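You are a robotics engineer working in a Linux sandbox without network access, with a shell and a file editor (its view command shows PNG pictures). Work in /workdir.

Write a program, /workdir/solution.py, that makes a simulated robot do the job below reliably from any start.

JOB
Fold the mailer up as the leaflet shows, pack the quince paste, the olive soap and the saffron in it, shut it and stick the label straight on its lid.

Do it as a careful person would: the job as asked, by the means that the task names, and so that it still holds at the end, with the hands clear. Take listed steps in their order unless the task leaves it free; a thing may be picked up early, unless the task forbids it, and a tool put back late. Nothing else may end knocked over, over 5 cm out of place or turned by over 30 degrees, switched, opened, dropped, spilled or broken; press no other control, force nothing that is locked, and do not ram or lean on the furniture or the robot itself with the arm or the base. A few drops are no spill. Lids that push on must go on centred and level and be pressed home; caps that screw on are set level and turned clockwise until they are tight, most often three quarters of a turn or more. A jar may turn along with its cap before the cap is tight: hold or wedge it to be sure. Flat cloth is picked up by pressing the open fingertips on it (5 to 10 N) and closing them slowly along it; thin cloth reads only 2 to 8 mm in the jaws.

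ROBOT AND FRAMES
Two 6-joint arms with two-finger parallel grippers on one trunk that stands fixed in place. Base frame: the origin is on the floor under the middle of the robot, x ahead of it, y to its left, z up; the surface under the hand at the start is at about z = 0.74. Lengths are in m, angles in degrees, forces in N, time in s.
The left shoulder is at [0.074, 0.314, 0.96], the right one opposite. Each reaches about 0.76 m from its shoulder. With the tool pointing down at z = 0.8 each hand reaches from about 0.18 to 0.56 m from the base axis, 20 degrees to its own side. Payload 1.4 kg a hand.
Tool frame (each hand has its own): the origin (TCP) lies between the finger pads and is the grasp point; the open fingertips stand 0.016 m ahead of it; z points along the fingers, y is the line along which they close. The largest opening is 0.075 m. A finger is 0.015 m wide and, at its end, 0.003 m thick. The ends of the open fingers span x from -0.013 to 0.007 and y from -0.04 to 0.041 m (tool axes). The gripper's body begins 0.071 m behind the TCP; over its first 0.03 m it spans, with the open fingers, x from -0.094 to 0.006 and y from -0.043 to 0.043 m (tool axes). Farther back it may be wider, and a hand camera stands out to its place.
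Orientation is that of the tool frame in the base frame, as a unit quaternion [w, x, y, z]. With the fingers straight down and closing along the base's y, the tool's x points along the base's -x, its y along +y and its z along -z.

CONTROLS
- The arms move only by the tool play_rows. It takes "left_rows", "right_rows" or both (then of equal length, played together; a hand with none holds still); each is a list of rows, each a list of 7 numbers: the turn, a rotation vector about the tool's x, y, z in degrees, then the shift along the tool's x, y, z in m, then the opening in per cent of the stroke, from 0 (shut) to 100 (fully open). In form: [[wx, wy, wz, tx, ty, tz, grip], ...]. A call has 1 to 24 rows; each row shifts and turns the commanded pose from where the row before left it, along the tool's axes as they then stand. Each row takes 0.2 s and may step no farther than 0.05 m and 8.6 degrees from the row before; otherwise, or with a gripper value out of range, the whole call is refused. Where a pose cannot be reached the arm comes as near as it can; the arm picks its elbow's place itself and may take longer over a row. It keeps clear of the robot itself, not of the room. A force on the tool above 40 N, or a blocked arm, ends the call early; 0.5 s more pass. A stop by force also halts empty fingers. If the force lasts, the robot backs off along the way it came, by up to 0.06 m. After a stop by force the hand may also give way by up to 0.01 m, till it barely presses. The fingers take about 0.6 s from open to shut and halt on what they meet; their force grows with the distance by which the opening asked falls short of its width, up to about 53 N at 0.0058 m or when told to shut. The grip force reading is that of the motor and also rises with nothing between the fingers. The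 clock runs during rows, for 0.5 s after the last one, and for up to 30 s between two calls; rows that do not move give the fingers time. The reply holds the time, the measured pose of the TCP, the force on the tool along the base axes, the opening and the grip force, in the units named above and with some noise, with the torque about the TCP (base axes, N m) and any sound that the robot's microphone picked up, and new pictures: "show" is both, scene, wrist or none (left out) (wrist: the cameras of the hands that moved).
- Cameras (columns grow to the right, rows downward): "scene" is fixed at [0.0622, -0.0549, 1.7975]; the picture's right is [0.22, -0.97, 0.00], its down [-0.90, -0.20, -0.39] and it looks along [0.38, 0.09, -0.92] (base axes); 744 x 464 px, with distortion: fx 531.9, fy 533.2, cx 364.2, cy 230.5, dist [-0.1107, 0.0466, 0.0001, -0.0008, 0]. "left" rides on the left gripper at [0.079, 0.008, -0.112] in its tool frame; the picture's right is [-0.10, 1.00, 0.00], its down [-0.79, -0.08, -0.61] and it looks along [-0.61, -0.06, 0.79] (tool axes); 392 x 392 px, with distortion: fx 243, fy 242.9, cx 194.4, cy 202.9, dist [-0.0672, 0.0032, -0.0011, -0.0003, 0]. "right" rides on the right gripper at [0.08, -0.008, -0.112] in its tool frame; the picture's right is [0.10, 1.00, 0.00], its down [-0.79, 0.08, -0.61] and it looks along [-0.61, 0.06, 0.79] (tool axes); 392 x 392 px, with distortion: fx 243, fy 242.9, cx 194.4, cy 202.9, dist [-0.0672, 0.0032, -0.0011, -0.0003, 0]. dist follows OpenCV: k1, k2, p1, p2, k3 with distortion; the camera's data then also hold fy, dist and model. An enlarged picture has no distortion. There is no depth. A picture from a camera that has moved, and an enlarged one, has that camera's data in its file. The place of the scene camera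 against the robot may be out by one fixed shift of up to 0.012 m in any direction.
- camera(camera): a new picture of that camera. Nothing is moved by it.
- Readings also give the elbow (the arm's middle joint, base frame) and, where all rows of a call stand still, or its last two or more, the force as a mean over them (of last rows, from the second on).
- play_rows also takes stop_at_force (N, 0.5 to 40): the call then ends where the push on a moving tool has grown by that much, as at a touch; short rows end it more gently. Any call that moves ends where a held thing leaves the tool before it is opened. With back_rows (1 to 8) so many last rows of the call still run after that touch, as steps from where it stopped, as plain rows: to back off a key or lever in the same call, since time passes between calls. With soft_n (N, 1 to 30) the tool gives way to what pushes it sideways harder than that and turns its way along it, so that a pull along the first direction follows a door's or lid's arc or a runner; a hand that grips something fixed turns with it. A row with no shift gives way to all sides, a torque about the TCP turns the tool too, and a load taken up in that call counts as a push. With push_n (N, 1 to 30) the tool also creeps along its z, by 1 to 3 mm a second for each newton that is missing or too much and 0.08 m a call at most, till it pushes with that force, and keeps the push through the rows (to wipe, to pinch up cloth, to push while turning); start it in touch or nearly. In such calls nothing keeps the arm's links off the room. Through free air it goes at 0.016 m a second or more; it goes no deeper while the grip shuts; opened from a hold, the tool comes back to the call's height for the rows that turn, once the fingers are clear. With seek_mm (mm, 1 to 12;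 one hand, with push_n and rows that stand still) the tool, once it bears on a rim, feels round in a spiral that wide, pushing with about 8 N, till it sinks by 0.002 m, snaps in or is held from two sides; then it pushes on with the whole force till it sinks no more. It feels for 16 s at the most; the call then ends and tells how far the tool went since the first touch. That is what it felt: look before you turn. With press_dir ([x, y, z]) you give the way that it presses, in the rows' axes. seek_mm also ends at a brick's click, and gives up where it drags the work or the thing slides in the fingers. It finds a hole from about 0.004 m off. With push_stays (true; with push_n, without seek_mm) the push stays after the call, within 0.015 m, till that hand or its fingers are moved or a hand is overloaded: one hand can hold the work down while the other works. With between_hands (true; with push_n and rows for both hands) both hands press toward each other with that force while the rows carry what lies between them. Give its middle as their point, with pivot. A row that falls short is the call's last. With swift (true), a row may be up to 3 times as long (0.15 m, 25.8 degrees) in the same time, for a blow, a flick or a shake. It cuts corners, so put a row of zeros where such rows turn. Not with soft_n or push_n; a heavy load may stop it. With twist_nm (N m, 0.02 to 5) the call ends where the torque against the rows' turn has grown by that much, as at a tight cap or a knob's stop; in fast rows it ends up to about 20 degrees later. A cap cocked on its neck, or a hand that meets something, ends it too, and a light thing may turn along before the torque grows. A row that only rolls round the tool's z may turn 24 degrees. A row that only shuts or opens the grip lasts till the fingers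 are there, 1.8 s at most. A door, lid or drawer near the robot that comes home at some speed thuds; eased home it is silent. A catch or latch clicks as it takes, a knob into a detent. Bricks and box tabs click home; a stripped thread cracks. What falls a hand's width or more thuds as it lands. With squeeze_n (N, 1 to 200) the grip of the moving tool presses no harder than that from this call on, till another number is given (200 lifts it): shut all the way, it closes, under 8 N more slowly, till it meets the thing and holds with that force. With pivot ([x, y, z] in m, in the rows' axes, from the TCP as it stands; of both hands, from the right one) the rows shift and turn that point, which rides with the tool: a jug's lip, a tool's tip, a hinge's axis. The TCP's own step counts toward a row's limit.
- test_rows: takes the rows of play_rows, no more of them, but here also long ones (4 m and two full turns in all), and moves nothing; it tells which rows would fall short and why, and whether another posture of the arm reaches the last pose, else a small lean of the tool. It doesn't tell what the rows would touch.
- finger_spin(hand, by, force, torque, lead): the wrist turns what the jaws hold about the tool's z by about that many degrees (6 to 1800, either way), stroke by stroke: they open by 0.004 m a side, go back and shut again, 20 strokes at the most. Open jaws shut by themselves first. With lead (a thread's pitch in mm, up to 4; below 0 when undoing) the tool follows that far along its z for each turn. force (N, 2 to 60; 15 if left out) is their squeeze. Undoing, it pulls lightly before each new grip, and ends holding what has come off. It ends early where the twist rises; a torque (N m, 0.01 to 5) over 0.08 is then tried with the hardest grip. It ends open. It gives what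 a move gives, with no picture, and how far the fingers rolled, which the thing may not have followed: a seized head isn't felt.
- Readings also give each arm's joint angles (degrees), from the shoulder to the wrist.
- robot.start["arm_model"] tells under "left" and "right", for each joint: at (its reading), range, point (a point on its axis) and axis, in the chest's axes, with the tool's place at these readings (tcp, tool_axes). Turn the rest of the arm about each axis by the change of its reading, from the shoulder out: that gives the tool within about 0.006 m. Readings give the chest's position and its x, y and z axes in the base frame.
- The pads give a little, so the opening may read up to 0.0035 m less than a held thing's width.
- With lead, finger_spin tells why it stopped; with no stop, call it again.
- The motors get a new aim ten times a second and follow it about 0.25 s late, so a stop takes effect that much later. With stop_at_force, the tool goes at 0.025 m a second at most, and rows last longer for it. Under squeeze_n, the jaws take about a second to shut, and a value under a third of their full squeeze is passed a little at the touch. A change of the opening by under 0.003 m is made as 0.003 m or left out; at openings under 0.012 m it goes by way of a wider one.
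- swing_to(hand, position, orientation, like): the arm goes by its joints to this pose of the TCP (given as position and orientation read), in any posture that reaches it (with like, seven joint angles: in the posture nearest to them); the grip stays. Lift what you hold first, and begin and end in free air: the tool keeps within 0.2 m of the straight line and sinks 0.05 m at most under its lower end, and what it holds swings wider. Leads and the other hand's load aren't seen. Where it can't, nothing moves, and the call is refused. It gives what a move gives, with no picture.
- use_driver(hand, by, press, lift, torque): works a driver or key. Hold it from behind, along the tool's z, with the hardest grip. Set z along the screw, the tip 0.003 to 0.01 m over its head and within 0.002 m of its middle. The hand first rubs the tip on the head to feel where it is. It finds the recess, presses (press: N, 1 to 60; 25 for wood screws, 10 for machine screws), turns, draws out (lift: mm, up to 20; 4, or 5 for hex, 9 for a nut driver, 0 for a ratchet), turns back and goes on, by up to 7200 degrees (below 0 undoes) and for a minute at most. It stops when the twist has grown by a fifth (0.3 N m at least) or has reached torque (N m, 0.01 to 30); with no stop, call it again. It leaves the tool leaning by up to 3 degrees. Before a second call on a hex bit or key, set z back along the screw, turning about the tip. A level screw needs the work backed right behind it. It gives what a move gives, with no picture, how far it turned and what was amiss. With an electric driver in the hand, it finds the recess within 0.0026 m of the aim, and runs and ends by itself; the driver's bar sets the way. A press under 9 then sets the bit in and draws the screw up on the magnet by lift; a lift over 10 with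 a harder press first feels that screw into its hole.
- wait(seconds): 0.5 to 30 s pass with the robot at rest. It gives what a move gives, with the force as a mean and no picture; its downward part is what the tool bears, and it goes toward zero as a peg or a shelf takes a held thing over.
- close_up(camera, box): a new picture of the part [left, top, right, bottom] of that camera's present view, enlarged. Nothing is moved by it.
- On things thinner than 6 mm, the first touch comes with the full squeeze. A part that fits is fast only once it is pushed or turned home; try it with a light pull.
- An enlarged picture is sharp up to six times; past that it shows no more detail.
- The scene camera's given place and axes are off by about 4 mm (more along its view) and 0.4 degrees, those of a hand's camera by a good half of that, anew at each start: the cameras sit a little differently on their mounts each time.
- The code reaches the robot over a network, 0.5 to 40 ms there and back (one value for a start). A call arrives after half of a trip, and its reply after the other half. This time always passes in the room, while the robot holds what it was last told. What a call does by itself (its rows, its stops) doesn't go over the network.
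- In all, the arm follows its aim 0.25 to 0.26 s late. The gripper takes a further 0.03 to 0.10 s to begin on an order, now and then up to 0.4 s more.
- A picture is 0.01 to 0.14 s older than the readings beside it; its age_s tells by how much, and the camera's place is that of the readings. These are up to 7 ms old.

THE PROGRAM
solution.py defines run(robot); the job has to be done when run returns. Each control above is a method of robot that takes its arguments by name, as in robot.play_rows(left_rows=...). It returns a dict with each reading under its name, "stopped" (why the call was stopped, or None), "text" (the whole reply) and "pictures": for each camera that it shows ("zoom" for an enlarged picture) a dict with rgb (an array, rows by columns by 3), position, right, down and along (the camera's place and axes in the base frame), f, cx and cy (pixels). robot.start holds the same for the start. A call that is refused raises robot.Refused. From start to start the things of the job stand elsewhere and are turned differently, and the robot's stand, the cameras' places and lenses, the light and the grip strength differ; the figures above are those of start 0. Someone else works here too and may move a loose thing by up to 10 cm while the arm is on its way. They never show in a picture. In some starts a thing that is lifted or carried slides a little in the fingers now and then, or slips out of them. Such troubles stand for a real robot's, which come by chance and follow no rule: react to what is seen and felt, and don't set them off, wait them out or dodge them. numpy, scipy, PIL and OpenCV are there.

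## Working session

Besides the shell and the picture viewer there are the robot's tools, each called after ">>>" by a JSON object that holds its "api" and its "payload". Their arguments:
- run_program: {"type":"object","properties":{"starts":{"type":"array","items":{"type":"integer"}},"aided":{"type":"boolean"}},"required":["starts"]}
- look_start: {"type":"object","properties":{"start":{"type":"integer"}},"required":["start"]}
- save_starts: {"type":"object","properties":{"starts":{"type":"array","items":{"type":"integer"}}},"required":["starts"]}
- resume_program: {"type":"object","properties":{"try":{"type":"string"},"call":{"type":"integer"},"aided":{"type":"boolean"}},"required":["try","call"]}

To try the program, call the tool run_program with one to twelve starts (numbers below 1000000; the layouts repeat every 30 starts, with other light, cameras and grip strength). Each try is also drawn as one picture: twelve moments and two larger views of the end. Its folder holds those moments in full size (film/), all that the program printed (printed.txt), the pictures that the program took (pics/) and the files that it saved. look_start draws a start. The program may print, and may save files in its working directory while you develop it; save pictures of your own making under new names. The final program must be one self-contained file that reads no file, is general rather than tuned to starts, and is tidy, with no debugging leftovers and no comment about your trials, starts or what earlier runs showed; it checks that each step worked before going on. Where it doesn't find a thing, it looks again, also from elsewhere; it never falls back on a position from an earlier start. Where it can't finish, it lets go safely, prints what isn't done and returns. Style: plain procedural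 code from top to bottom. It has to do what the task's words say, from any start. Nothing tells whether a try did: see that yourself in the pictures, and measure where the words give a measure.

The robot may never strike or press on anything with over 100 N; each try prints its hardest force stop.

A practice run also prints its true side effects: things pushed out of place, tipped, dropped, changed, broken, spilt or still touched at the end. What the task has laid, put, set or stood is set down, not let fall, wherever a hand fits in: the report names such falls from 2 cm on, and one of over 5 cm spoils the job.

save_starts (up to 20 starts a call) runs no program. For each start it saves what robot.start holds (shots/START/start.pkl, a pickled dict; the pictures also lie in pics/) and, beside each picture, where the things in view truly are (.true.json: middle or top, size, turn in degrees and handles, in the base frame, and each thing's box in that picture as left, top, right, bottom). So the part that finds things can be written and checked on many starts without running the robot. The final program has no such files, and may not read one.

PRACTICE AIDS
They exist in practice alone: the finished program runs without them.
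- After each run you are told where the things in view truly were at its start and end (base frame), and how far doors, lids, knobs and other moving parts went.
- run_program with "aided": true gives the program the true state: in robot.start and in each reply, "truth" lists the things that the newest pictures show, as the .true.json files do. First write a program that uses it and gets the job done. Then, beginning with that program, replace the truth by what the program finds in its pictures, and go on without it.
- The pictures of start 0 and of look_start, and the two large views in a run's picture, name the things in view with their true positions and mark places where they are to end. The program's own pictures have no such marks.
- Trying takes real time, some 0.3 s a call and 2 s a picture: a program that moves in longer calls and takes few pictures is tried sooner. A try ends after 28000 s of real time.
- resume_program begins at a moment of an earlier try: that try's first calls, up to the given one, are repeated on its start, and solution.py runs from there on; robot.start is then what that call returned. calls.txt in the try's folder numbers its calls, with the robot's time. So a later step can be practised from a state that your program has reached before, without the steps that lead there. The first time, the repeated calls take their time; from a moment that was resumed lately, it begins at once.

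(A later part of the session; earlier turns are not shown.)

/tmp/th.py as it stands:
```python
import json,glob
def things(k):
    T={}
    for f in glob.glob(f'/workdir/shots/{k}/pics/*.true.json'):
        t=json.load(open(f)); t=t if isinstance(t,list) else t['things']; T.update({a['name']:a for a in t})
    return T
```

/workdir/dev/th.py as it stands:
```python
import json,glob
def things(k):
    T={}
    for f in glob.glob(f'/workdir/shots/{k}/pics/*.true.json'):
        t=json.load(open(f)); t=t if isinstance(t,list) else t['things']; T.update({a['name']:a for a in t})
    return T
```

```bash
cd /workdir; cat dev2/mc.py; cat dev2/build.py; cat dev2/ed.py
```

```text
"""Monte Carlo of the planning: python3 dev2/mc.py from to move steps"""
import sys; sys.path[:0]=['/workdir/dev2']
from fake import *
import fake
a,b,move=int(sys.argv[1]),int(sys.argv[2]),float(sys.argv[3]); steps=eval(sys.argv[4])
for k in range(a,b):
    W.clear(); out=''
    try:
        setup(k,3.5); rng=np.random.default_rng(k+7)
        g=level(*rng.uniform(-.012,.012,2),rng.uniform(-1,1),0)
        for h in HANDS: S[h]['errors'][:9]=np.r_[rng.normal(0,1,6)*[.5,.3,.7,2.8,1.3,1.9]+[0,-1.3,1.1,0,0,0],g[:3,3]+rng.normal(0,1,3)*[.013,.007,.0037]]; start_afresh(h)
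        for n in W['at']: W['at'][n]=g@W['at'][n]
        S['M']=W['at']['mailer']
        if move:
            n=CARTONS[k//30%3]
            for _ in range(100):
                C=shift(rot(UP,rng.uniform(0,360))@X*rng.uniform(.4,1)*move)@W['at'][n]@level(0,0,rng.uniform(-40,40),0)
                r=rim(C,SIZES[n])
                if r[:,0].min()>0.2 and r[:,0].max()<0.72 and room_round(S['M'],r)>0.01 and all(distance_to(W['at'][o],SIZES[o],r)>0.01 for o in CARTONS if o!=n) and distance_to(W['at']['label']@FEEDER,SIZES['feeder'],r)>0.02:
                    W['at'][n]=C; break
        at0={n:W['at'][n][:2,3].round(2).tolist()+[round(yaw_of(W['at'][n]))] for n in CARTONS}
        park()
        for s in steps:
            if s==9:
                S['M']=level(0.42,0.11,-86); S['angles'].update(front=90,back=90,lid=-10,tuck=13)
            if s==12: S['M']=level(0.41,0.10,-90)
            STEPS[s][0]()
    except Exception as e:
        print(k,k%30,repr(e),[f"{f.name}:{f.lineno}" for f in traceback.extract_tb(e.__traceback__)][1:-1],at0,W.get('moves'),flush=True)
    else:
        if any(m[0]=='shove' for m in W.get('moves',[])) and k%30!=25 or len(W.get('moves',[]))>3: print(k,k%30,'ok',at0,[m[:2] for m in W['moves']],flush=True)
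print('done',a,b)
"""python3 dev2/build.py            -> the plain program in solution.py (and dev2/prog.py)
python3 dev2/build.py 'code' [RUN N] -> program + hooks; code runs in place of run()'s body (steps(a,b) runs steps)."""
import sys,glob,textwrap
src='\n\n'.join(open(f).read().strip('\n')+'\n' for f in sorted(glob.glob('/workdir/src/[0-9]*.py')))
open('/workdir/dev2/prog.py','w').write(src)
if len(sys.argv)>1:
    if sys.argv[1]=='-': sys.exit()
    src+='\n\n'+open('/workdir/dev2/hooks.py').read()+f'\nRESUME={tuple(sys.argv[2:])!r}\n\ndef experiment():\n'+textwrap.indent(sys.argv[1],'    ')+'\n'
open('/workdir/solution.py','w').write(src)
def edit(p,*pairs):
    p='/workdir/src/'+p if '/' not in p else p
    s=open(p).read()
    for a,b in pairs:
        if s.count(a)!=1: print('FAILED',p,s.count(a),repr(a[:70]))
        else: s=s.replace(a,b)
    open(p,'w').write(s)
def cut(p,a,b,new):
    p='/workdir/src/'+p if '/' not in p else p
    s=open(p).read(); i=s.find(a); j=s.find(b,i+1) if b else len(s)
    if min(i,j)<0: print('FAILED cut',p,a,b)
    else: open(p,'w').write(s[:i]+new+s[j:])
```

```bash
cd /workdir; cat src/7_close.py; cat src/8_run.py
```

```text
# ---------------------------------------------------------------- packing and shutting

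LID_HINGE = np.array([0.053, 0.065])
LID_LENGTH = 0.1047


def pack_cartons():
    """The quince paste pushes the soap over to the left, and the saffron pushes both."""
    hand_over("right", level(0.40, 0.12, -112), x=0.045, wall=90)
    let_go()
    park()
    for name, xs in zip(CARTONS, ((-0.032, -0.032, -0.032), (0.026, 0.026, 0.006), (0.048, 0.056, 0.044))):
        if not inside(name):
            S["things"].update({"mailer": (S["M"], (0.19, 0.115, 0.066)),
                                "lid": (S["M"] @ shift(0.075 * Y), (0.28, 0.04, 0.23))})
            pack(name, xs)


def lid_frame(panel, **angles):
    """Where the flat blank's frame lies for the lid or a flap of it, the back wall being upright."""
    return S["M"] @ panel_frames({**S["angles"], "back": 91, **angles})[panel]


def wing_axes(hand):
    s, (c, d) = SIGN[hand], cos_sin(50)
    return tool_axes([-s * d, -c, 0], s * X)


def break_wing(hand):
    """Pinches a wing and rolls it in: while its crease is whole, a push would rather bend the lid."""
    wing = f"{hand} wing"

    def grip(angle):
        return lid_frame(wing, **{wing: angle}) @ frame(wing_axes(hand), [0.114 * SIGN[hand], 0.17, 0])
    start = S["angles"][wing]
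    fly(hand, backed(grip(start), 0.06), gap=0.036)
    go(hand, grip(start), step=0.02)
    go(hand, grip(start), gap=0.0, squeeze_n=200, hold=1)
    require(opening(hand) > 0.001, f"the {wing} is not between the fingers")
    go(hand, [grip(angle) for angle in np.linspace(start, 72, 7)[1:]], turn=6, hold=3)
    go(hand, [grip(55), grip(38)], turn=7)
    go(hand, [(grip(38), NO_FORCE, 0.03)] * 2 + [backed(grip(38), 0.055)], step=0.02)


def push_wing(hand):
    """Pushes a wing in with one finger and squeezes it flat on the lid, so that it springs back to square."""
    s, held, lid, R = SIGN[hand], aimed(OTHER[hand]), lid_frame("lid"), wing_axes(hand)

    def tip(angle, gap, force=0.0):
        (c, d), radius = cos_sin(angle), np.interp(angle, [60, 110], [0.034, 0.042])
        depth = radius * d + np.interp(angle, [0, 20, 50, 90, 140], [-0.005, 0.004, 0.002, 0.001, 0.004])
        point = [s * (0.0865 + radius * c + 0.0015 * d), np.interp(angle, [40, 80], [0.166, 0.176]), depth - gap / 2]
        return lid @ frame(R, point), S["M"][:3, :3].T @ lid[:3, :3] @ [-s * force * d, 0, force * c], gap
    if S["angles"][f"{hand} wing"] < 25:
        break_wing(hand)
    start = tip(0, 0.03)[0]
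    fly(hand, shifted(backed(start, 0.03), [0.01 * s, 0, 0.02]), gap=0.03)
    go(hand, start, (held, -16 * UP), step=0.02)
    go(hand, [tip(25, 0.045), tip(45, 0.06, 0.8), tip(58, 0.07, 1.4),
              *(tip(angle, 0.07, 2) for angle in (72, 85, 100, 115, 130))], feel=hand)
    go(hand, [tip(140, 0.056, 1.5), (lid @ frame(R, [0.046 * s, 0.178, 0.005]), -s * X, 0.0)], step=0.003, hold=3,
       squeeze_n=200)
    pause(3)
    go(hand, [tip(140, 0.056)] + [tip(angle, 0.07) for angle in (120, 100, 80)])
    go(hand, shifted(backed(aimed(hand), 0.04), [0.02 * s, 0, 0.02]), (held, -8 * UP), step=0.03)
    fly(hand, standby(hand), hold=1)


def fold_wings():
    for hand, goal, grip in (("left", level(0.41, 0.07, -78), dict(x=0.045)),
                             ("right", level(0.41, 0.10, -98), dict(x=0.04, lean=1.1, height=0.045))):
        if S["angles"].get(f"{hand} wing", 0) < 86:
            hand_over(OTHER[hand], goal, wall=89.5, **grip)
            see()
            fold(f"{hand} wing", 98, 86, lambda: push_wing(hand), tries=2)


def on_tuck(lid, tuck, x=0.04, radius=0.038):
    """The right hand's pose that pinches the tuck flap from its right corner."""
    c, d = cos_sin(42)
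    return lid_frame("tuck", lid=lid, tuck=tuck) @ frame(tool_axes([-d, -c, 0], X), [x, 0.2237 + radius, 0])


def bend_tuck():
    """Pinches the tuck flap and rolls it in past square; the right hand keeps it there."""
    lid, tuck = S["angles"]["lid"], S["angles"]["tuck"] + 3
    start = on_tuck(lid, tuck)
    fly("right", backed(start, 0.07), gap=0.052)
    go("right", start, step=0.02)
    go("right", start, gap=0.0, squeeze_n=200, hold=1)
    require(opening("right") > 0.001, "the tuck flap is not between the fingers")
    go("right", [(on_tuck(np.interp(t, [0, 0.7], [lid, -21]), tuck + t * (108 - tuck)),
                  min(3 * t, 1) * (2 * Y - 6 * UP)) for t in np.linspace(0, 1, 13)[1:]], step=0.01, turn=6)


def ridge_axes(lid):
    return leaning(-1, 45, np.interp(lid, [-20, 0, 25, 50, 62, 80, 90], [10, 7, -6, -22, -25, 0, 5]), 0)


def astride_ridge(lid, tuck, radius, force, extra=0.0):
    """The left jaws over the ridge of lid and tuck flap: one finger on the flap at this radius, one behind the lid."""
    m, n, R = np.array(cos_sin(lid)), np.array(cos_sin(lid + tuck)), ridge_axes(lid)
    p = LID_HINGE + LID_LENGTH * np.array([-m[1], m[0]]) + radius * np.array([-n[1], n[0]]) + CARD / 2 * n
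    gap = min(((LID_HINGE - p) @ m + CARD / 2) / abs(R[1:, 1] @ m) + extra, STROKE)
    return finger(S["M"] @ frame(R, [-0.012, *p]), 0.006, -np.sign(R[1, 1]) * gap / 2), np.array([0, *force]), gap


def on_lid(lid, force, gap=0.044):
    """The left hand's rear finger on the lid near the ridge."""
    m, R = np.array(cos_sin(lid)), ridge_axes(lid)
    p = LID_HINGE + (LID_LENGTH - 0.033) * np.array([-m[1], m[0]]) + CARD / 2 * m
    return finger(S["M"] @ frame(R, [-0.012, *p]), 0.006, np.sign(R[1, 1]) * gap / 2), -force * UP, gap


def take_over_tuck():
    """The left jaws come down over the ridge and keep the flap bent, and the right hand leaves."""
    first = astride_ridge(-17, 106, 0.047, (0, 0), 0.016)
    fly("left", [S["M"] @ frame(leaning(-1, 40, -12, 0), [-0.1, -0.02, 0.2]), shifted(first[0], [-0.03, 0, 0.025])],
        gap=0.068)
    go("left", [first, astride_ridge(-17, 110, 0.047, (0.2, -4), 0.008)])
    go("right", aimed("right"))
    go("right", aimed("right"), gap=0.012, hold=1)
    go("right", [on_tuck(-21, 105, 0.05, 0.07), on_tuck(-21, 95, 0.08, 0.085)], step=0.015)
    fly("right", standby("right"))


def lower_lid():
    """Swings the lid down till the tuck flap is inside the front wall."""
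    go("left", [astride_ridge(*key) for key in (
        (-10, 114, 0.047, (0.5, -4.8), 0.002), (0, 114, 0.047, (0.6, -4.6)), (12, 114, 0.047, (0.6, -4.5)),
        (25, 114, 0.047, (1, -4.5)), (38, 114, 0.047, (1.2, -4.2)), (50, 114, 0.047, (1.5, -4)),
        (56, 114, 0.046, (1.5, -4)), (63, 114, 0.044, (1.5, -4.2)))], step=0.005, hold=1)
    go("left", [on_lid(72, 4.5), on_lid(80, 4.5), on_lid(90, 5)], step=0.004)


def press_lid():
    """Presses the lid home; while it stops short, it is worked to either side in turn."""
    home, _, gap = on_lid(90, 0)
    for sideways in (0, 3, -3, 4, -4, 5, -5, 5, -5):
        go("left", [(home, -4 * UP, gap), (home, sideways * X - 10 * UP, gap)], hold=5)
        if pose("left")[2, 3] < home[2, 3] + 0.003:
            break
        go("left", [(home, -2 * UP, gap), raised(home, 0.016)])
    go("left", [aimed("left"), raised(home, 0.02), shifted(home, [0, -0.02, 0.09])])


def shut_lid():
    if S["angles"]["lid"] > 70:
        fly("left", shifted(on_lid(75, 0)[0], [0, -0.02, 0.06]), gap=0.044)
        go("left", on_lid(75, 0))
    else:
        if S["held"] and S["held"][0] == "left":
            carry(level(0.41, 0.10, -90))
        else:
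            hand_over("left", level(0.41, 0.10, -90), x=0.04, lean=1.1, wall=89.5, height=0.045)
        see()
        bend_tuck()
        let_go()
        take_over_tuck()
        lower_lid()
    press_lid()
    stand_by()
    S["angles"]["tuck"] = 88
    see({"lid": 88})
    require(S["angles"]["lid"] > 86, "the lid doesn't stay shut")


# ---------------------------------------------------------------- the label

LABEL_PLACE = np.array([0.017, 0.0, 0.064])


def label_grip(pitch, turn):
    """The hand's pose on the label's free end, in the label's frame; it is pitched, then turned in the jaws' plane."""
    return frame(rot(X, -pitch) @ rot(UP, turn) @ tool_axes(Y, X), [0, -0.029, 0.003])


def laying(turn, slope, pitch, height=0.0):
    """The hand's pose with the label's far end over its place on the lid and its near end raised by the slope."""
    far = LABEL_PLACE + [0, 0.042, height]
    return S["M"] @ frame(label_grip(pitch, turn)[:3, :3], far + rot(X, -slope) @ (-0.071 * Y))


def label_near(L, least):
    """The label's pose if the scene camera shows that share of it near L, else None."""
    seen = fit_thing("label", scene_of(apply(L, corners(SIZES["label"])), 0.04), L, least)
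    return seen and seen[0]


def take_label():
    """Pinches the end that overhangs the feeder and peels the label off; returns the hand's turn on it."""
    L = find("label")
    grips = [(pitch, turn) for pitch in (30, 40, 50) for turn in (-15, 0, -25, 15)]

    def awkwardness(grip):
        way = [L @ shift([0, -back, up]) @ label_grip(*grip)
               for back, up in ((0.02, 0.1), (0.03, 0.03), (0, 0), (0, 0.11))]
        miss = max(best_joints("right", T)[1] for T in (*way, laying(grip[1], 8, 30)))
        elbow = best_joints("right", way[2])[0][2]
        return max(miss, 0.5), not fits("right", way[2], 0.03, but=["label", "feeder"]), -min(elbow, 35)
    pitch, turn = min(grips, key=awkwardness)

    def moved(back, up):
        return L @ shift([0, -back, up]) @ label_grip(pitch, turn)
    fly("right", [moved(0.02, 0.1), moved(0.03, 0.03)], gap=0.034)
    go("right", [moved(0.022, 0), moved(0, 0)], step=0.01, hold=6, feel="right")
    stay("right", 0.0, squeeze_n=15, hold=2)
    go("right", [moved(-0.003, 0.012), moved(-0.008, 0.03), moved(-0.01, 0.055)], step=0.004)
    go("right", moved(0, 0.11), step=0.015)
    fly("right", laying(turn, 30, 30, 0.05))
    require(label_near(L, 0.75) is None, "the label stays on its feeder")
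    return turn


def lay_label(turn):
    """Lays the label down from its far end on; the left hand keeps it there while the right slides off the glue."""
    go("right", laying(turn, 30, 30, 0.015), hold=3)
    drooping, off_course = hinge(-0.029 * Y, X, -6), shift((pose("right") - aimed("right"))[:3, 3] - 0.001 * UP)
    due = S["M"] @ shift(LABEL_PLACE + [0, 0.042, 0.015]) @ hinge(0 * X, X, -30) @ shift(-0.042 * Y) @ drooping
    due = off_course @ due
    seen, mend = label_near(due, 0.55), np.eye(4)
    if seen is not None:
        flat = level(*due[:2, 3], yaw_of(due))
        error = np.linalg.inv(flat) @ seen
        mend = flat @ level(-error[0, 3], 0, -yaw_of(error), 0) @ np.linalg.inv(flat)
    down = [laying(turn, 30, 30, 0.015)] * 6 + [laying(turn, slope, max(slope, 26)) for slope in (30, 20, 12, 8)]
    go("right", [mend @ T for T in down], step=0.004, hold=1, feel="right")
    press("left", LABEL_PLACE + 0.016 * Y, [0.6, -0.25, -0.8], 7, (0, 0, 0.04), camera=0.3 * Y - X)
    end = aimed("right")
    go("right", end, gap=0.006, hold=2)
    go("right", [shifted(end, [0, -0.016, 0.002]), shifted(end, [0, -0.026, 0.004])], step=0.004)
    unpress("left", (-0.05, 0.02, 0.04))
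    go("right", [shifted(end, [0.01, -0.028, 0.025]), shifted(end, [0.1, -0.01, 0.06])], step=0.02)
    fly("right", parked("right"))


def press_label():
    """Dabs the label down along its whole length."""
    def over(y, height):
        return finger(at(LABEL_PLACE + [0, y, height], [0.05, 0.25, -1], -Y), x=0.006)
    fly("left", over(0.012, 0.02), gap=0.03)
    for y in (0.012, -0.001, -0.013, -0.025, -0.037, 0.025, 0.037):
        dab = [(over(y, -0.001), -8 * UP)] * 3
        go("left", [over(y, 0.008), over(y, 0.002), over(y, 0), *dab, over(y, 0), over(y, 0.008)], step=0.012)
    go("left", over(0, 0.05), step=0.02)
    park()


def stick_label():
    place = S["M"] @ shift(LABEL_PLACE)
    park()
    if label_near(place, 0.6) is None:
        lay_label(take_label())
    press_label()
    seen = label_near(place, 0.6)
    if seen is None:
        fly("left", standby("left"), hold=1)
        seen, _ = fit_thing("label", snapshot("left"), place, 0.6) or (None, None)
        park()
    require(seen is not None, "the label is not on the lid")
    require(apart(seen, place)[1] < 6, "the label is askew")


# ---------------------------------------------------------------- the job

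STEPS = [(survey, "find the mailer"),
         (clear_table, "clear the place of work"),
         (lay_out, "lay the blank out"),
         (lift_flaps, "break the first creases"),
         (fold_back_wall, "fold the back wall"),
         (fold_front_wall, "fold the front wall"),
         (turn_to_robot, "turn the mailer"),
         (fold_right_side, "fold the right side"),
         (fold_left_side, "fold the left side"),
         (pack_cartons, "pack the cartons"),
         (fold_wings, "fold the wings"),
         (shut_lid, "shut the lid"),
         (stick_label, "stick the label on")]


def retreat(hand):
    """Brings a hand up over the mailer's height and out to its own side."""
    T = aimed(hand)
    spot = np.clip(T[:2, 3], (0.27, -0.4), (0.42, 0.5))
    highs = [frame(P[:3, :3], [*spot, TABLE + height])
             for height in (0.27, 0.23, 0.19) for P in (T, standby(hand), parked(hand))]
    fly(hand, [high for high in highs if best_joints(hand, high)[1] < 1][:1] + [parked(hand)], hold=1)


def withdraw():
    """Takes all force off, lets go of everything and brings the hands well clear of the mailer."""
    if S["load"]:
        put_back(S["load"])
    for hand in sorted(HANDS, key=lambda hand: bool(S["held"]) and hand == S["held"][0]):
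        T, gap = pose(hand), min(opening(hand) + 0.014, STROKE)
        start_afresh(hand)
        for move in (lambda: settle(hand), lambda: go(hand, T, gap=gap, hold=2, squeeze_n=200),
                     lambda: go(hand, backed(T, 0.06), step=0.015), lambda: retreat(hand)):
            try:
                move()
            except Trouble as trouble:
                print(f"The {hand} hand is hindered: {trouble}.")
    S.update(held=None, load=None)


def take_stock():
    """Looks afresh at a mailer that is partly folded."""
    if S["angles"]:
        stand_by()
        see({name: S["angles"][name] for name in loose_creases()})


def attempt(step, tries=3):
    """Runs a step, and again from where things stand if it fails; tells whether it is done."""
    for again in range(tries):
        try:
            if again:
                take_stock()
            step()
            return True
        except Trouble as trouble:
            print(f"Trouble: {trouble}.")
            withdraw()
    return False


def run(robot):
    begin(robot)
    for k, (step, _) in enumerate(STEPS):
        if not attempt(step):
            print(f"Not done: {', '.join(name for _, name in STEPS[k:])}.")
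            return
    print("The mailer is folded, packed, shut and labelled.")
```

```bash
cd /workdir; cat src/1_geometry.py src/2_motion.py
```

```text
"""Folds a card mailer, packs three cartons into it, shuts it and sticks a label on its lid.

Poses are 4x4 matrices in the base frame. A hand's pose is that of its fingers' ends, with the tool's axes.
The mailer's frame lies in the middle of its floor: X to its right, Y towards its lid, Z up.
"""
import itertools
import re

import cv2
import numpy as np
from scipy.optimize import least_squares
from scipy.spatial.transform import Rotation

TABLE = 0.74
CARD = 0.003
STROKE = 0.075
HANDS = ("left", "right")
OTHER = {"left": "right", "right": "left"}
SIGN = {"left": -1, "right": 1}
X, Y, UP = np.eye(3)
S = {}


class Trouble(Exception):
    """A step did not go as it should."""


class Slip(Trouble):
    """What a hand carried has left it."""


def require(condition, complaint):
    if not condition:
        raise Trouble(complaint)


# ---------------------------------------------------------------- geometry

def unit(v):
    return np.asarray(v, float) / (np.linalg.norm(v) + 1e-12)


def rot(axis, degrees):
    return cv2.Rodrigues(unit(axis) * np.radians(degrees))[0]


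def rotvec(R):
    return np.degrees(Rotation.from_matrix(R).as_rotvec())


def cos_sin(degrees):
    return np.cos(np.radians(degrees)), np.sin(np.radians(degrees))


def frame(R, p):
    T = np.eye(4)
    T[:3, :3], T[:3, 3] = R, p
    return T


def shift(p):
    return frame(np.eye(3), p)


def hinge(point, axis, degrees):
    R = rot(axis, degrees)
    return frame(R, point - R @ point)


def apply(T, points):
    return np.asarray(points, float) @ T[:3, :3].T + T[:3, 3]


def level(x, y, yaw, z=TABLE + CARD / 2):
    return frame(rot(UP, yaw), [x, y, z])


def yaw_of(T):
    return np.degrees(np.arctan2(T[1, 0], T[0, 0]))


def apart(a, b):
    """Distance and angle between two poses."""
    return np.linalg.norm(b[:3, 3] - a[:3, 3]), np.linalg.norm(rotvec(a[:3, :3].T @ b[:3, :3]))


def between(a, b, n):
    turn = rotvec(a[:3, :3].T @ b[:3, :3])
    return [frame(a[:3, :3] @ rot(turn, t * np.linalg.norm(turn)), a[:3, 3] + t * (b[:3, 3] - a[:3, 3]))
            for t in np.arange(1, n + 1) / n]


def raised(T, height):
    return shift(height * UP) @ T


def backed(T, distance):
    return T @ shift([0, 0, -distance])


def tool_axes(pointing, camera):
    """Tool axes with the fingers along `pointing` and the camera's side towards `camera`."""
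    z = unit(pointing)
    x = unit(camera - z * (z @ camera))
    return np.column_stack([x, np.cross(z, x), z])


def corners(size):
    """Corners of a block that stands on the origin."""
    return np.array(list(itertools.product((-0.5, 0.5), (-0.5, 0.5), (0, 1)))) * size


def distance_to(T, size, points):
    """How near the points come to a block that stands at T."""
    local = apply(np.linalg.inv(T), points) - size[2] / 2 * UP
    return np.linalg.norm(np.maximum(np.abs(local) - np.divide(size, 2), 0), axis=-1).min()


def rim(T, size):
    """Points round the foot of a block that stands at T."""
    return apply(T, border(corners(size)[[0, 4, 6, 2], :2], 0.01)[0])


# ---------------------------------------------------------------- the things

SIZES = {"olive soap": (0.06, 0.04, 0.018), "quince paste": (0.075, 0.048, 0.018), "saffron": (0.052, 0.036, 0.017),
         "label": (0.056, 0.084, 0.0002), "feeder": (0.12, 0.118, 0.076)}
CARTONS = ("olive soap", "quince paste", "saffron")


def mailer_panels():
    """For each panel its parent, a point on its crease, the crease's axis and its outline in the flat blank."""
    def mirrored(half):
        return half + [(-x, y) for x, y in half[::-1]]
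    panels = {
        "base": (None, None, None, mirrored([(.0932, -.054), (.0932, .054)])),
        "front": ("base", -.054 * Y, -X,
                  mirrored([(.004, -.1085), (.009, -.1122), (.0107, -.1183), (.09, -.1183), (.09, -.054)])),
        "back": ("base", .054 * Y, X, mirrored([(.09, .054), (.09, .119)])),
        "lid": ("back", .119 * Y, X, mirrored([(.0824, .119), (.0824, .2237)])),
        "tuck": ("lid", .2237 * Y, X,
                 mirrored([(.0772, .2237), (.0772, .2605), (.074, .2716), (.0658, .2795), (.0547, .2826)]))}
    ear = [(.09, .0575), (.135, .0575), (.139, .0614), (.139, .1013), (.1144, .1155), (.09, .117)]
    wing = [(.0824, .1215), (.0946, .1234), (.107, .13), (.119, .141), (.129, .153), (.1377, .1657), (.1377, .1973),
            (.0824, .2167)]
    outer = [(.0932, -.054), (.0985, -.0555), (.158, -.0555), (.158, .0555), (.0985, .0555), (.0932, .054)]
    top = [(.158, -.0515), (.1652, -.0512), (.1652, .0512), (.158, .0515)]
    inner = [(.1652, -.0512), (.227, -.048), (.227, .048), (.1652, .0512)]
    for side, s in SIGN.items():
        for name, parent, x, outline in (
                ("front ear", "front", .0897, [(x, -y) for x, y in ear[::-1]]), ("back ear", "back", .0897, ear),
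                ("wing", "lid", .082, wing), ("outer", "base", .0932, outer), ("top", f"{side} outer", .1582, top),
                ("inner", f"{side} top", .1652, inner)):
            panels[f"{side} {name}"] = (parent, s * x * X, -s * Y, [(s * x, y) for x, y in outline[::s]])
    return panels


PANELS = mailer_panels()


def panel_frames(angles):
    """Where the flat blank's frame lies for each panel, in the mailer's frame, with the creases at these angles."""
    frames = {"base": np.eye(4)}
    for name, (parent, point, axis, _) in PANELS.items():
        if parent:
            frames[name] = frames[parent] @ hinge(point, axis, angles.get(name, 0.0))
    return frames


def border(outline, step):
    """Points along an outline, with their outward normals."""
    outline = np.c_[outline, np.zeros(len(outline))]
    points, normals = [], []
    for a, b in zip(outline, np.roll(outline, -1, 0)):
        n = max(1, round(np.linalg.norm(b - a) / step))
        points += [a + t * (b - a) for t in (np.arange(n) + 0.5) / n]
        normals += [np.cross(unit(b - a), UP)] * n
    return np.array(points), np.array(normals)


def within(name, point):
    return cv2.pointPolygonTest(np.float32(PANELS[name][3]), (float(point[0]), float(point[1])), False) >= 0


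def cut_edge():
    """Points on the upper side of the flat blank's cut edge, with their outward normals."""
    points, normals = map(np.vstack, zip(*(border(panel[3], 0.005) for panel in PANELS.values())))
    free = [not any(within(name, p + d * n) for name in PANELS for d in (0.001, 0.005))
            for p, n in zip(points, normals)]
    return points[free] + CARD / 2 * UP, normals[free]


OUTLINE, OUTWARD = cut_edge()


def blank_mask(yaw, half, cell):
    """The flat blank on a square grid whose columns run along x and rows along y."""
    n = round(half / cell)
    mask = np.zeros((2 * n + 1, 2 * n + 1), np.uint8)
    for panel in PANELS.values():
        outline = np.array(panel[3]) @ rot(UP, yaw)[:2, :2].T / cell + n
        cv2.fillPoly(mask, [np.int32(np.round(outline * 16))], 1, shift=4)
    return mask


# ---------------------------------------------------------------- the arms

JOINTS = [0, 1, 3, 4, 5, 6]
TIP = shift([0, 0, 0.016])
SINK = -0.0015 * UP
STIFFNESS = np.radians([80.0, 80.0, 80.0, 10.0, 10.0, 10.0])  # of the servos, N m a degree
FLEX = np.array([0.05, 0.05, 0.06, 0.45, 0.9, 0.5])  # give behind the encoders, degrees a N m
LAG = np.array([0.25, 1.0, 0.55, 0.6, 0.5, 0.45])  # degrees that friction holds a joint back
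SAG = np.array([0.0, 0.14, 0.08, 0.0, 0.0, 0.0])
MASSES = np.array([0, 1.3, 1.0, 0.4, 0.4, 0.7])
MOST_GIVE = 0.08
MOST_TRIM = 3.0
NO_FORCE = np.zeros(3)
FINGER_SECTIONS = ((0, -.008, .003), (.015, -.018, .005), (.03, -.028, .007), (.045, -.042, .013), (.058, -.057, .018),
                   (.073, -.092, .024), (.105, -.094, .024))  # distance from the end, far edge, thickness


def finger_points(gap):
    return [(x, s * (gap / 2 + thick), -d) for s in (1, -1) for d, edge, thick in FINGER_SECTIONS
            for x in np.linspace(edge, 0.006, 4)]


def read_pose(hand):
    w, x, y, z = S["reply"][hand + "_orientation"]
    return frame(Rotation.from_quat([x, y, z, w]).as_matrix(), S["reply"][hand + "_position"])


def read_joints(hand):
    return np.array(S["reply"][hand + "_joint angles"])[JOINTS]


def opening(hand):
    return S["reply"][hand + "_opening"]


def begin(robot):
    """Sets up what is known of the arms. `errors` holds joint zeros, base shift and the camera's mount."""
    S.clear()
    S.update(robot=robot, reply=robot.start, M=np.eye(4), angles={}, things={}, card={}, held=None, load=None,
             clicks=0, latched=[])
    S["scene"] = {**robot.start["pictures"]["scene"], "correction": np.eye(4)}
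    chest = np.array(robot.start["chest position"])
    for hand in HANDS:
        model = robot.start["arm_model"][hand]
        S[hand] = dict(
            zero=np.array(model["at"])[JOINTS], range=np.array(model["range"])[JOINTS].T,
            points=np.array(model["point"])[JOINTS] + chest, axes=np.array([unit(model["axis"][j]) for j in JOINTS]),
            tool=frame(Rotation.from_matrix(np.array(model["tool_axes"]).T).as_matrix(), model["tcp"] + chest),
            errors=np.zeros(15), contact=np.zeros(3), way=np.zeros(6), gap=STROKE, sightings=[])
        start_afresh(hand)


def start_afresh(hand):
    """Takes the measured pose for the commanded one."""
    S[hand].update(command=read_pose(hand), sent=read_joints(hand), push=NO_FORCE)
    S[hand]["aim"] = joints(hand)


def settle(hand):
    """Makes the measured pose the commanded one, for the robot too."""
    S[hand]["command"], reading = read_pose(hand), S["reply"]
    call("swing_to", hand=hand, position=list(reading[hand + "_position"]),
         orientation=list(reading[hand + "_orientation"]), like=list(reading[hand + "_joint angles"]))


def call(name, **arguments):
    try:
        reply = getattr(S["robot"], name)(**arguments)
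    except S["robot"].Refused as refusal:
        raise Trouble(f"{name} was refused: {refusal}")
    if "left_position" in reply:
        S["reply"] = reply
        S["clicks"] += any("heard" in line and "click" in line for line in reply["text"].splitlines())
    return reply


def chain(hand, q):
    """The TCP's pose, the joints' points and the joints' axes at the joint angles q."""
    arm, T, points, axes = S[hand], np.eye(4), [], []
    for point, axis, turn in zip(arm["points"], arm["axes"], q - arm["zero"]):
        points.append(apply(T, point))
        axes.append(T[:3, :3] @ axis)
        T = T @ hinge(point, axis, turn)
    return T @ arm["tool"], np.array(points), np.array(axes)


def torques(hand, q, push, weight=0.0):
    """Joint torques from what the fingers push against and from the arm's weight."""
    T, points, axes = chain(hand, q)
    centres = np.array([points[0], points[1:3].mean(0), points[2:4].mean(0), *points[3:5], apply(T, [-0.03, 0, -0.1])])
    moments = np.cumsum((MASSES[:, None] * centres)[::-1], 0)[::-1] - np.cumsum(MASSES[::-1])[::-1, None] * points
    levers = apply(T @ TIP, S[hand]["contact"]) - points
    return (axes * (np.cross(moments, -9.8 * weight * UP) - np.cross(levers, push))).sum(1)


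def joints(hand):
    """The joints' true angles."""
    q = read_joints(hand)
    return q + S[hand]["errors"][:6] + FLEX * torques(hand, q, S[hand]["push"], 1.0)


def tip_at(hand, q):
    return shift(S[hand]["errors"][6:9] + SINK) @ chain(hand, q)[0] @ TIP


def pose(hand):
    return tip_at(hand, joints(hand))


def aimed(hand):
    return tip_at(hand, S[hand]["aim"])


def limits(hand):
    """The joints' usable range, short of their stops and of a stretched elbow."""
    low, high = S[hand]["range"] + S[hand]["errors"][:6]
    return low + [2, 2, 20, 2, 2, 2], high - 2


def solve_joints(hand, T, q):
    """Joint angles near q for the pose T and by how much they miss it; at a joint's limit the attitude gives way."""
    low, high = limits(hand)
    goal, tried = shift(-S[hand]["errors"][6:9] - SINK) @ T, []
    for _ in range(50):
        now, points, axes = chain(hand, q)
        now = now @ TIP
        error = np.r_[goal[:3, 3] - now[:3, 3], np.radians(rotvec(goal[:3, :3] @ now[:3, :3].T))]
        tried.append((q, np.linalg.norm(error[:3]) / 0.003 + np.degrees(np.linalg.norm(error[3:])) / 10))
        J = np.vstack([np.cross(axes, now[:3, 3] - points).T, axes.T])
        step = np.linalg.lstsq(np.vstack([J, 0.01 * np.eye(6)]), np.r_[error, np.zeros(6)], rcond=None)[0]
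        stuck = ((q <= low) & (step < 0)) | ((q >= high) & (step > 0))
        if stuck.any():
            weights = np.repeat([1, 0.02], 3)
            J = np.vstack([weights[:, None] * J * ~stuck, 0.002 * np.eye(6)])
            step = np.linalg.lstsq(J, np.r_[weights * error, np.zeros(6)], rcond=None)[0]
        if np.abs(step).max() < 1e-4:
            break
        q = np.clip(q + np.degrees(step) * min(1, 0.4 / np.abs(step).max()), low, high)
    return min(tried, key=lambda result: result[1])


def best_joints(hand, T):
    """As solve_joints, in whichever posture reaches T; a miss under 1 is near enough."""
    tried = []
    for roll in (0, -80, 80):
        tried.append(solve_joints(hand, T, np.array([30.0 * SIGN[hand], 40, 85, 30, 90, roll])))
        if tried[-1][1] < 0.1:
            break
    return min(tried, key=lambda result: result[1])


def track(hand, way, step, turn):
    """Rows of (joints, force, gap) along straight lines through a pose, or a list of poses.

    A pose may come in a tuple with the force to push with there (in the mailer's frame) and the jaws' gap.
    """
    q, T, force, gap, rows = S[hand]["aim"], aimed(hand), S[hand]["push"], S[hand]["gap"], []
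    for stop in way if isinstance(way, list) else [way]:
        goal, push, *wanted = stop if isinstance(stop, tuple) else (stop, NO_FORCE)
        push, wanted = S["M"][:3, :3] @ push, wanted[0] if wanted else gap
        distance, angle = apart(T, goal)
        n = int(np.ceil(max(distance / step, angle / turn, np.linalg.norm(push - force) / 7, 1e-6)))
        for t, P in zip(np.arange(1, n + 1) / n, between(T, goal, n)):
            q, miss = solve_joints(hand, P, q)
            require(miss < 1, f"the {hand} hand can't reach")
            f = force + t * (push - force)
            give = apart(chain(hand, q - torques(hand, q, f) / STIFFNESS)[0], chain(hand, q)[0])[0]
            rows.append((q, f * min(1, MOST_GIVE / (give + 1e-9)), gap + t * (wanted - gap)))
        T, force, gap = goal, push, wanted
    return rows


def by_joints(hand, way):
    """Rows of (joints, force, gap) that turn all joints evenly from pose to pose."""
    start, rows = S[hand]["aim"], []
    for T in way if isinstance(way, list) else [way]:
        goal, miss = best_joints(hand, T)
        require(miss < 1, f"the {hand} hand can't reach")
        poses = [tip_at(hand, q) for q in np.linspace(start, goal, 9)]
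        n = 8 * np.max([np.divide(apart(a, b), (0.04, 7.5)) for a, b in zip(poses, poses[1:])])
        n = int(max(n, np.abs(goal - start).max() / 8)) + 1
        rows += [(q, NO_FORCE, S[hand]["gap"]) for q in np.linspace(start, goal, n + 1)[1:]]
        start = goal
    return rows


def next_row(hand, q, force, gap):
    """The row that brings the soft arm to q while it pushes with that force."""
    arm = S[hand]
    sent = q - arm["errors"][:6] - FLEX * torques(hand, q, force, 1.0) - torques(hand, q, force) / STIFFNESS
    arm["way"] = np.clip(arm["way"] + (sent - arm["sent"]) / 0.15, -1, 1)
    target = np.clip(sent - SAG + LAG * arm["way"], arm["range"][0] + 1.2, arm["range"][1] - 1.2)
    move = np.linalg.inv(arm["command"]) @ chain(hand, target)[0]
    turn, offset = rotvec(move[:3, :3]), move[:3, 3]
    turn, offset = unit(turn) * min(np.linalg.norm(turn), 8.5), unit(offset) * min(np.linalg.norm(offset), 0.049)
    arm.update(command=arm["command"] @ frame(rot(turn, np.linalg.norm(turn)), offset), aim=q, push=force, sent=sent,
               gap=gap)
    return [float(v) for v in (*turn, *offset, np.clip(100 * gap / STROKE, 0, 100))]


def missing_force(hand):
    """The further push that would bring the fingers to where they are aimed."""
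    levers = np.array([torques(hand, S[hand]["aim"], direction) for direction in np.eye(3)])
    return np.linalg.solve(levers * np.radians(1 / STIFFNESS) @ levers.T, (aimed(hand) - pose(hand))[:3, 3])


def drive(paths, hold=0, feel=None, **options):
    """Plays the hands' rows together, and the last of them `hold` more times.

    The forces are eased where the robot would take them for a block or for a move against its own body.
    The hand named by `feel` goes a few rows at a time and trims its force so as to stay on its way.
    """
    total, done, ease = max(map(len, paths.values())) + hold, 0, 1.0
    trim = dict.fromkeys(paths, NO_FORCE)
    while done < total:
        span, before = range(done, min(done + (3 if feel else 24), total)), {hand: dict(S[hand]) for hand in paths}
        rows = {hand + "_rows": [next_row(hand, q, ease * (force + trim[hand]), gap)
                                 for q, force, gap in (path[min(k, len(path) - 1)] for k in span)]
                for hand, path in paths.items()}
        verdict = call("test_rows", **rows)["text"]
        if "fall short" in verdict:
            for hand in paths:
                S[hand].update(before[hand])
            ease -= 0.15
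            require(ease > 0.3, verdict)
            continue
        reply = call("play_rows", **rows, **options)
        stopped, done = reply["stopped"] or "", span.stop
        on_course = all(apart(pose(hand), aimed(hand))[0] < 0.02 for hand in paths)
        if "held thing" in stopped and S["load"] not in paths or "blocked" in stopped and on_course and ease > 0.6:
            done = span.start + int(re.search(r"row (\d+)", stopped).group(1)) - 1
            total, ease = total + 2, ease - 0.15 * ("blocked" in stopped)
            for hand in HANDS:
                S[hand]["command"] = read_pose(hand)
                if hand not in paths and S[hand]["push"].any():
                    stay(hand, S[hand]["gap"], hold=2)
        elif stopped:
            for hand in HANDS:
                start_afresh(hand)
            raise (Slip if "held thing" in stopped else Trouble)(stopped)
        elif short := re.search(r"out of reach.*?row (\d+)", reply["text"]):
            done, total, ease = span.start + int(short.group(1)), total + 2, ease - 0.15
            for hand in paths:
                settle(hand)
            require(ease > 0.5, "a move fell short")
        elif feel:
            wanted = trim[feel] + 0.7 * missing_force(feel)
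            trim[feel] = unit(wanted) * min(np.linalg.norm(wanted), MOST_TRIM)


def allowed(hand, way, gap):
    """Whether the robot finds that the hand can go through these poses without meeting its body."""
    qs = [q - S[hand]["errors"][:6] for q, _, _ in by_joints(hand, way)]
    poses = [S[hand]["command"], *(chain(hand, q)[0] for q in qs[::-(len(qs) // 24 + 1)][::-1])]
    moves = [np.linalg.inv(a) @ b for a, b in zip(poses, poses[1:])]
    rows = [[float(v) for v in (*rotvec(move[:3, :3]), *move[:3, 3], 100 * gap / STROKE)] for move in moves]
    return "fall short" not in call("test_rows", **{hand + "_rows": rows})["text"]


def go(hand, way, other=None, gap=None, step=0.008, turn=5.0, **options):
    """Moves a hand, and the other one along with it if it has a way too, in straight lines."""
    if gap is not None:
        S[hand]["gap"] = gap
    ways = {hand: way, OTHER[hand]: other}
    drive({h: track(h, w, step, turn) for h, w in ways.items() if w is not None}, **options)


def fly(hand, way, other=None, gap=None, **options):
    """As go, but through free air and by the joints; a gap is for both hands."""
    ways = {h: w for h, w in ((hand, way), (OTHER[hand], other)) if w is not None}
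    for h in ways if gap is not None else ():
        S[h]["gap"] = gap
    drive({h: by_joints(h, w) for h, w in ways.items()}, **options)


def stay(hand, gap, **options):
    """Sets the jaws while the arm keeps its place and its push."""
    drive({hand: [(S[hand]["aim"], S[hand]["push"], gap)]}, **options)


def pause(seconds):
    call("wait", seconds=seconds)


def at(point, pointing, camera):
    """A hand's pose given in the mailer's frame."""
    return S["M"] @ frame(tool_axes(pointing, np.asarray(camera, float)), point)


def shifted(T, offset):
    return shift(S["M"][:3, :3] @ offset) @ T


def finger(T, x=0.0, y=0.0):
    """The hand's pose that puts the point (x, y) of the fingers' ends at T."""
    return T @ shift([-x, -y, 0])


def resting(T):
    """The hand's pose that puts the lowest corner of the shut fingers at T."""
    return finger(T, 0.006 if T[2, 0] < 0 else -0.008, -0.003 * np.sign(T[2, 1]))


def turned(T, point, axis, degrees):
    """T turned about a line given in the mailer's frame."""
    return hinge(apply(S["M"], point), S["M"][:3, :3] @ axis, degrees) @ T


def fingertip(hand):
    """Where the hand touches, in the mailer's frame."""
    return apply(np.linalg.inv(S["M"]) @ pose(hand), S[hand]["contact"])


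def shoulder(hand):
    return S[hand]["points"][0] * [1, 1, 0]


def nearer_hand(T):
    return "left" if T[1, 3] > 0.05 else "right"


def parked(hand):
    s = SIGN[hand]
    return frame(tool_axes([0.1, -0.15 * s, -1], np.array([-1, s, 0])), [0.22, -0.48 * s, 0.97])


def park():
    fly("left", parked("left"), parked("right"), gap=STROKE, hold=1)


def standby(hand):
    """A pose beside the mailer from which the hand's camera sees it."""
    s = SIGN[hand]
    return frame(tool_axes([0.2 - 0.1 * s, 1.05 * s, -1], -X), S["M"][:3, 3] + [0.015 * s - 0.085, -0.235 * s, 0.17])


def stand_by():
    fly("left", standby("left"), standby("right"), gap=0.0, hold=1)
```

```bash
cd /workdir; cat dev2/fake.py
```

```text
"""A robot without physics or pictures, to try the planning."""
import sys,types,pickle,json,glob,time,traceback; sys.path[:0]=['/workdir/dev2','/workdir/dev']
import prog as P
from prog import *
from th import things
W={}
def fake_call(name,**kw):
    if name=='test_rows': return dict(text='ok')
    r=dict(S['reply']); r.update(text='heard: click',stopped=None); S['clicks']+=1
    if name=='play_rows':
        W['t']+=0.2*len(kw.get('left_rows') or kw['right_rows'])+0.5; W['calls']+=1
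        for h in HANDS:
            if h+'_rows' in kw:
                q=S[h]['aim']; q=q-S[h]['errors'][:6]-FLEX*torques(h,q,S[h]['push'],1.0); a=np.zeros(7); a[JOINTS]=q; r[h+'_joint angles']=a
                T=chain(h,q)[0]; x,y,z,w=Rotation.from_matrix(T[:3,:3]).as_quat(); r[h+'_position']=T[:3,3]; r[h+'_orientation']=[w,x,y,z]
                r[h+'_opening']=max(0.002,S[h]['gap']+(0.004 if kw.get('squeeze_n')==7 else 0))
    if name=='wait': W['t']+=kw['seconds']
    S['reply']=r; return r
P.call=fake_call
def true(name):
    t=W['things'][name]; return level(*t['centre'][:2],t['yaw'],TABLE+CARD/2 if name=='mailer' else P.HEIGHTS[name])
def setup(k,errors=0):
    st=pickle.load(open(f'/workdir/shots/{k%30}/start.pkl','rb'))
    begin(types.SimpleNamespace(start=st,Refused=KeyError)); W.update(t=0,calls=0,things=things(k%30),k=k)
    W['at']={n:true(n) for n in ('mailer','label',*CARTONS) if n in W['things']}
    S['M']=W['at']['mailer']; S['card']['scene']=0.45
    rng=np.random.default_rng(k); k%=30
    for h in HANDS: S[h]['errors'][:9]=errors*rng.uniform(-1,1,9)*np.r_[[1]*6,.006,.005,.003]; start_afresh(h)
def find(name):
    S['things'][name]=W['at'][name],SIZES[name]
    if name=='label': S['things']['feeder']=W['at'][name]@FEEDER,SIZES['feeder']
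    return W['at'][name]
P.find=find; P.snapshot=lambda *a:None; P.fit_thing=lambda name,pic,T,least=0:(T,SIZES[name])
def see(creases={},**kw): S['angles'].update(creases)
def stowed(name,*a):
    _st(name,*a); W["at"][name]=S["things"][name][0]; return True
_st=P.stow; P.stow=stowed
P.say=lambda *a:0; P.off=lambda *a:0; P.true_pose=lambda *a:0; P.D={'truth':{'label':{'foot_top_z':0,'tilt':0}}}
def label_near(L,least):
    W['ln']=W.get('ln',0)+1; return L if W['ln']>2 else None
P.label_near=label_near
P.see=see; P.find_blank=lambda:False
def scene_of(*a):
    p=dict(S['scene']); p['log']=np.log(cv2.GaussianBlur(np.float32(p['rgb']),(0,0),0.7)+4); return p
P.scene_of=scene_of
_wp=P.waiting_place
def wp(name,*a):
    C=_wp(name,*a); W['at'][name]=C; W.setdefault('moves',[]).append((name,a,C[:2,3].round(2).tolist())); return C
P.waiting_place=wp
_sh=P.shove
def sh(name):
    r=_sh(name); W.setdefault('moves',[]).append(('shove',name,r)); W['at'][name]=shift(0.75*r*W.get('move',X))@W['at'][name]; return r
_al=P.allowed
def al(hand,way,gap):
    if len(way)==5: W['move']=way[3][:3,3]-way[2][:3,3]
    return True
P.allowed=al
P.shove=sh
_drag=P.drag
def drag(goal):
    _drag(goal); W['drags']=W.get('drags',0)+1; M=between(S['M'],goal,10)[7]; S['M']=level(*M[:2,3],yaw_of(M))
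P.drag=drag
def sight(hand,views):
    W.setdefault('views',[]).append(int(sum(best_joints(hand,viewing(hand,apply(S['M'],0.03*Y),l,r))[1]<1 for l,r in views)))
P.sight=sight
if __name__=='__main__':
    a,b=int(sys.argv[2]),int(sys.argv[3])
    for k in eval(sys.argv[1]):
        W.clear(); t0=time.time()
        try:
            setup(k,float(sys.argv[4]) if sys.argv[4:] else 0)
            park(); [sight(h,VIEWS[:3]) for h in HANDS]; out=''
            for step,_ in STEPS[a:b]:
                step(); out+=f" {W['t']:.0f}"
        except Exception as e:
            out+=f" {e!r} "+str([f"{f.name}:{f.lineno}" for f in traceback.extract_tb(e.__traceback__)][1:])
        print(k,out,'calls',W['calls'],'views',W.get('views'),'drags',W.get('drags'),W.get('moves'),f"cpu {time.time()-t0:.0f}",flush=True)
```

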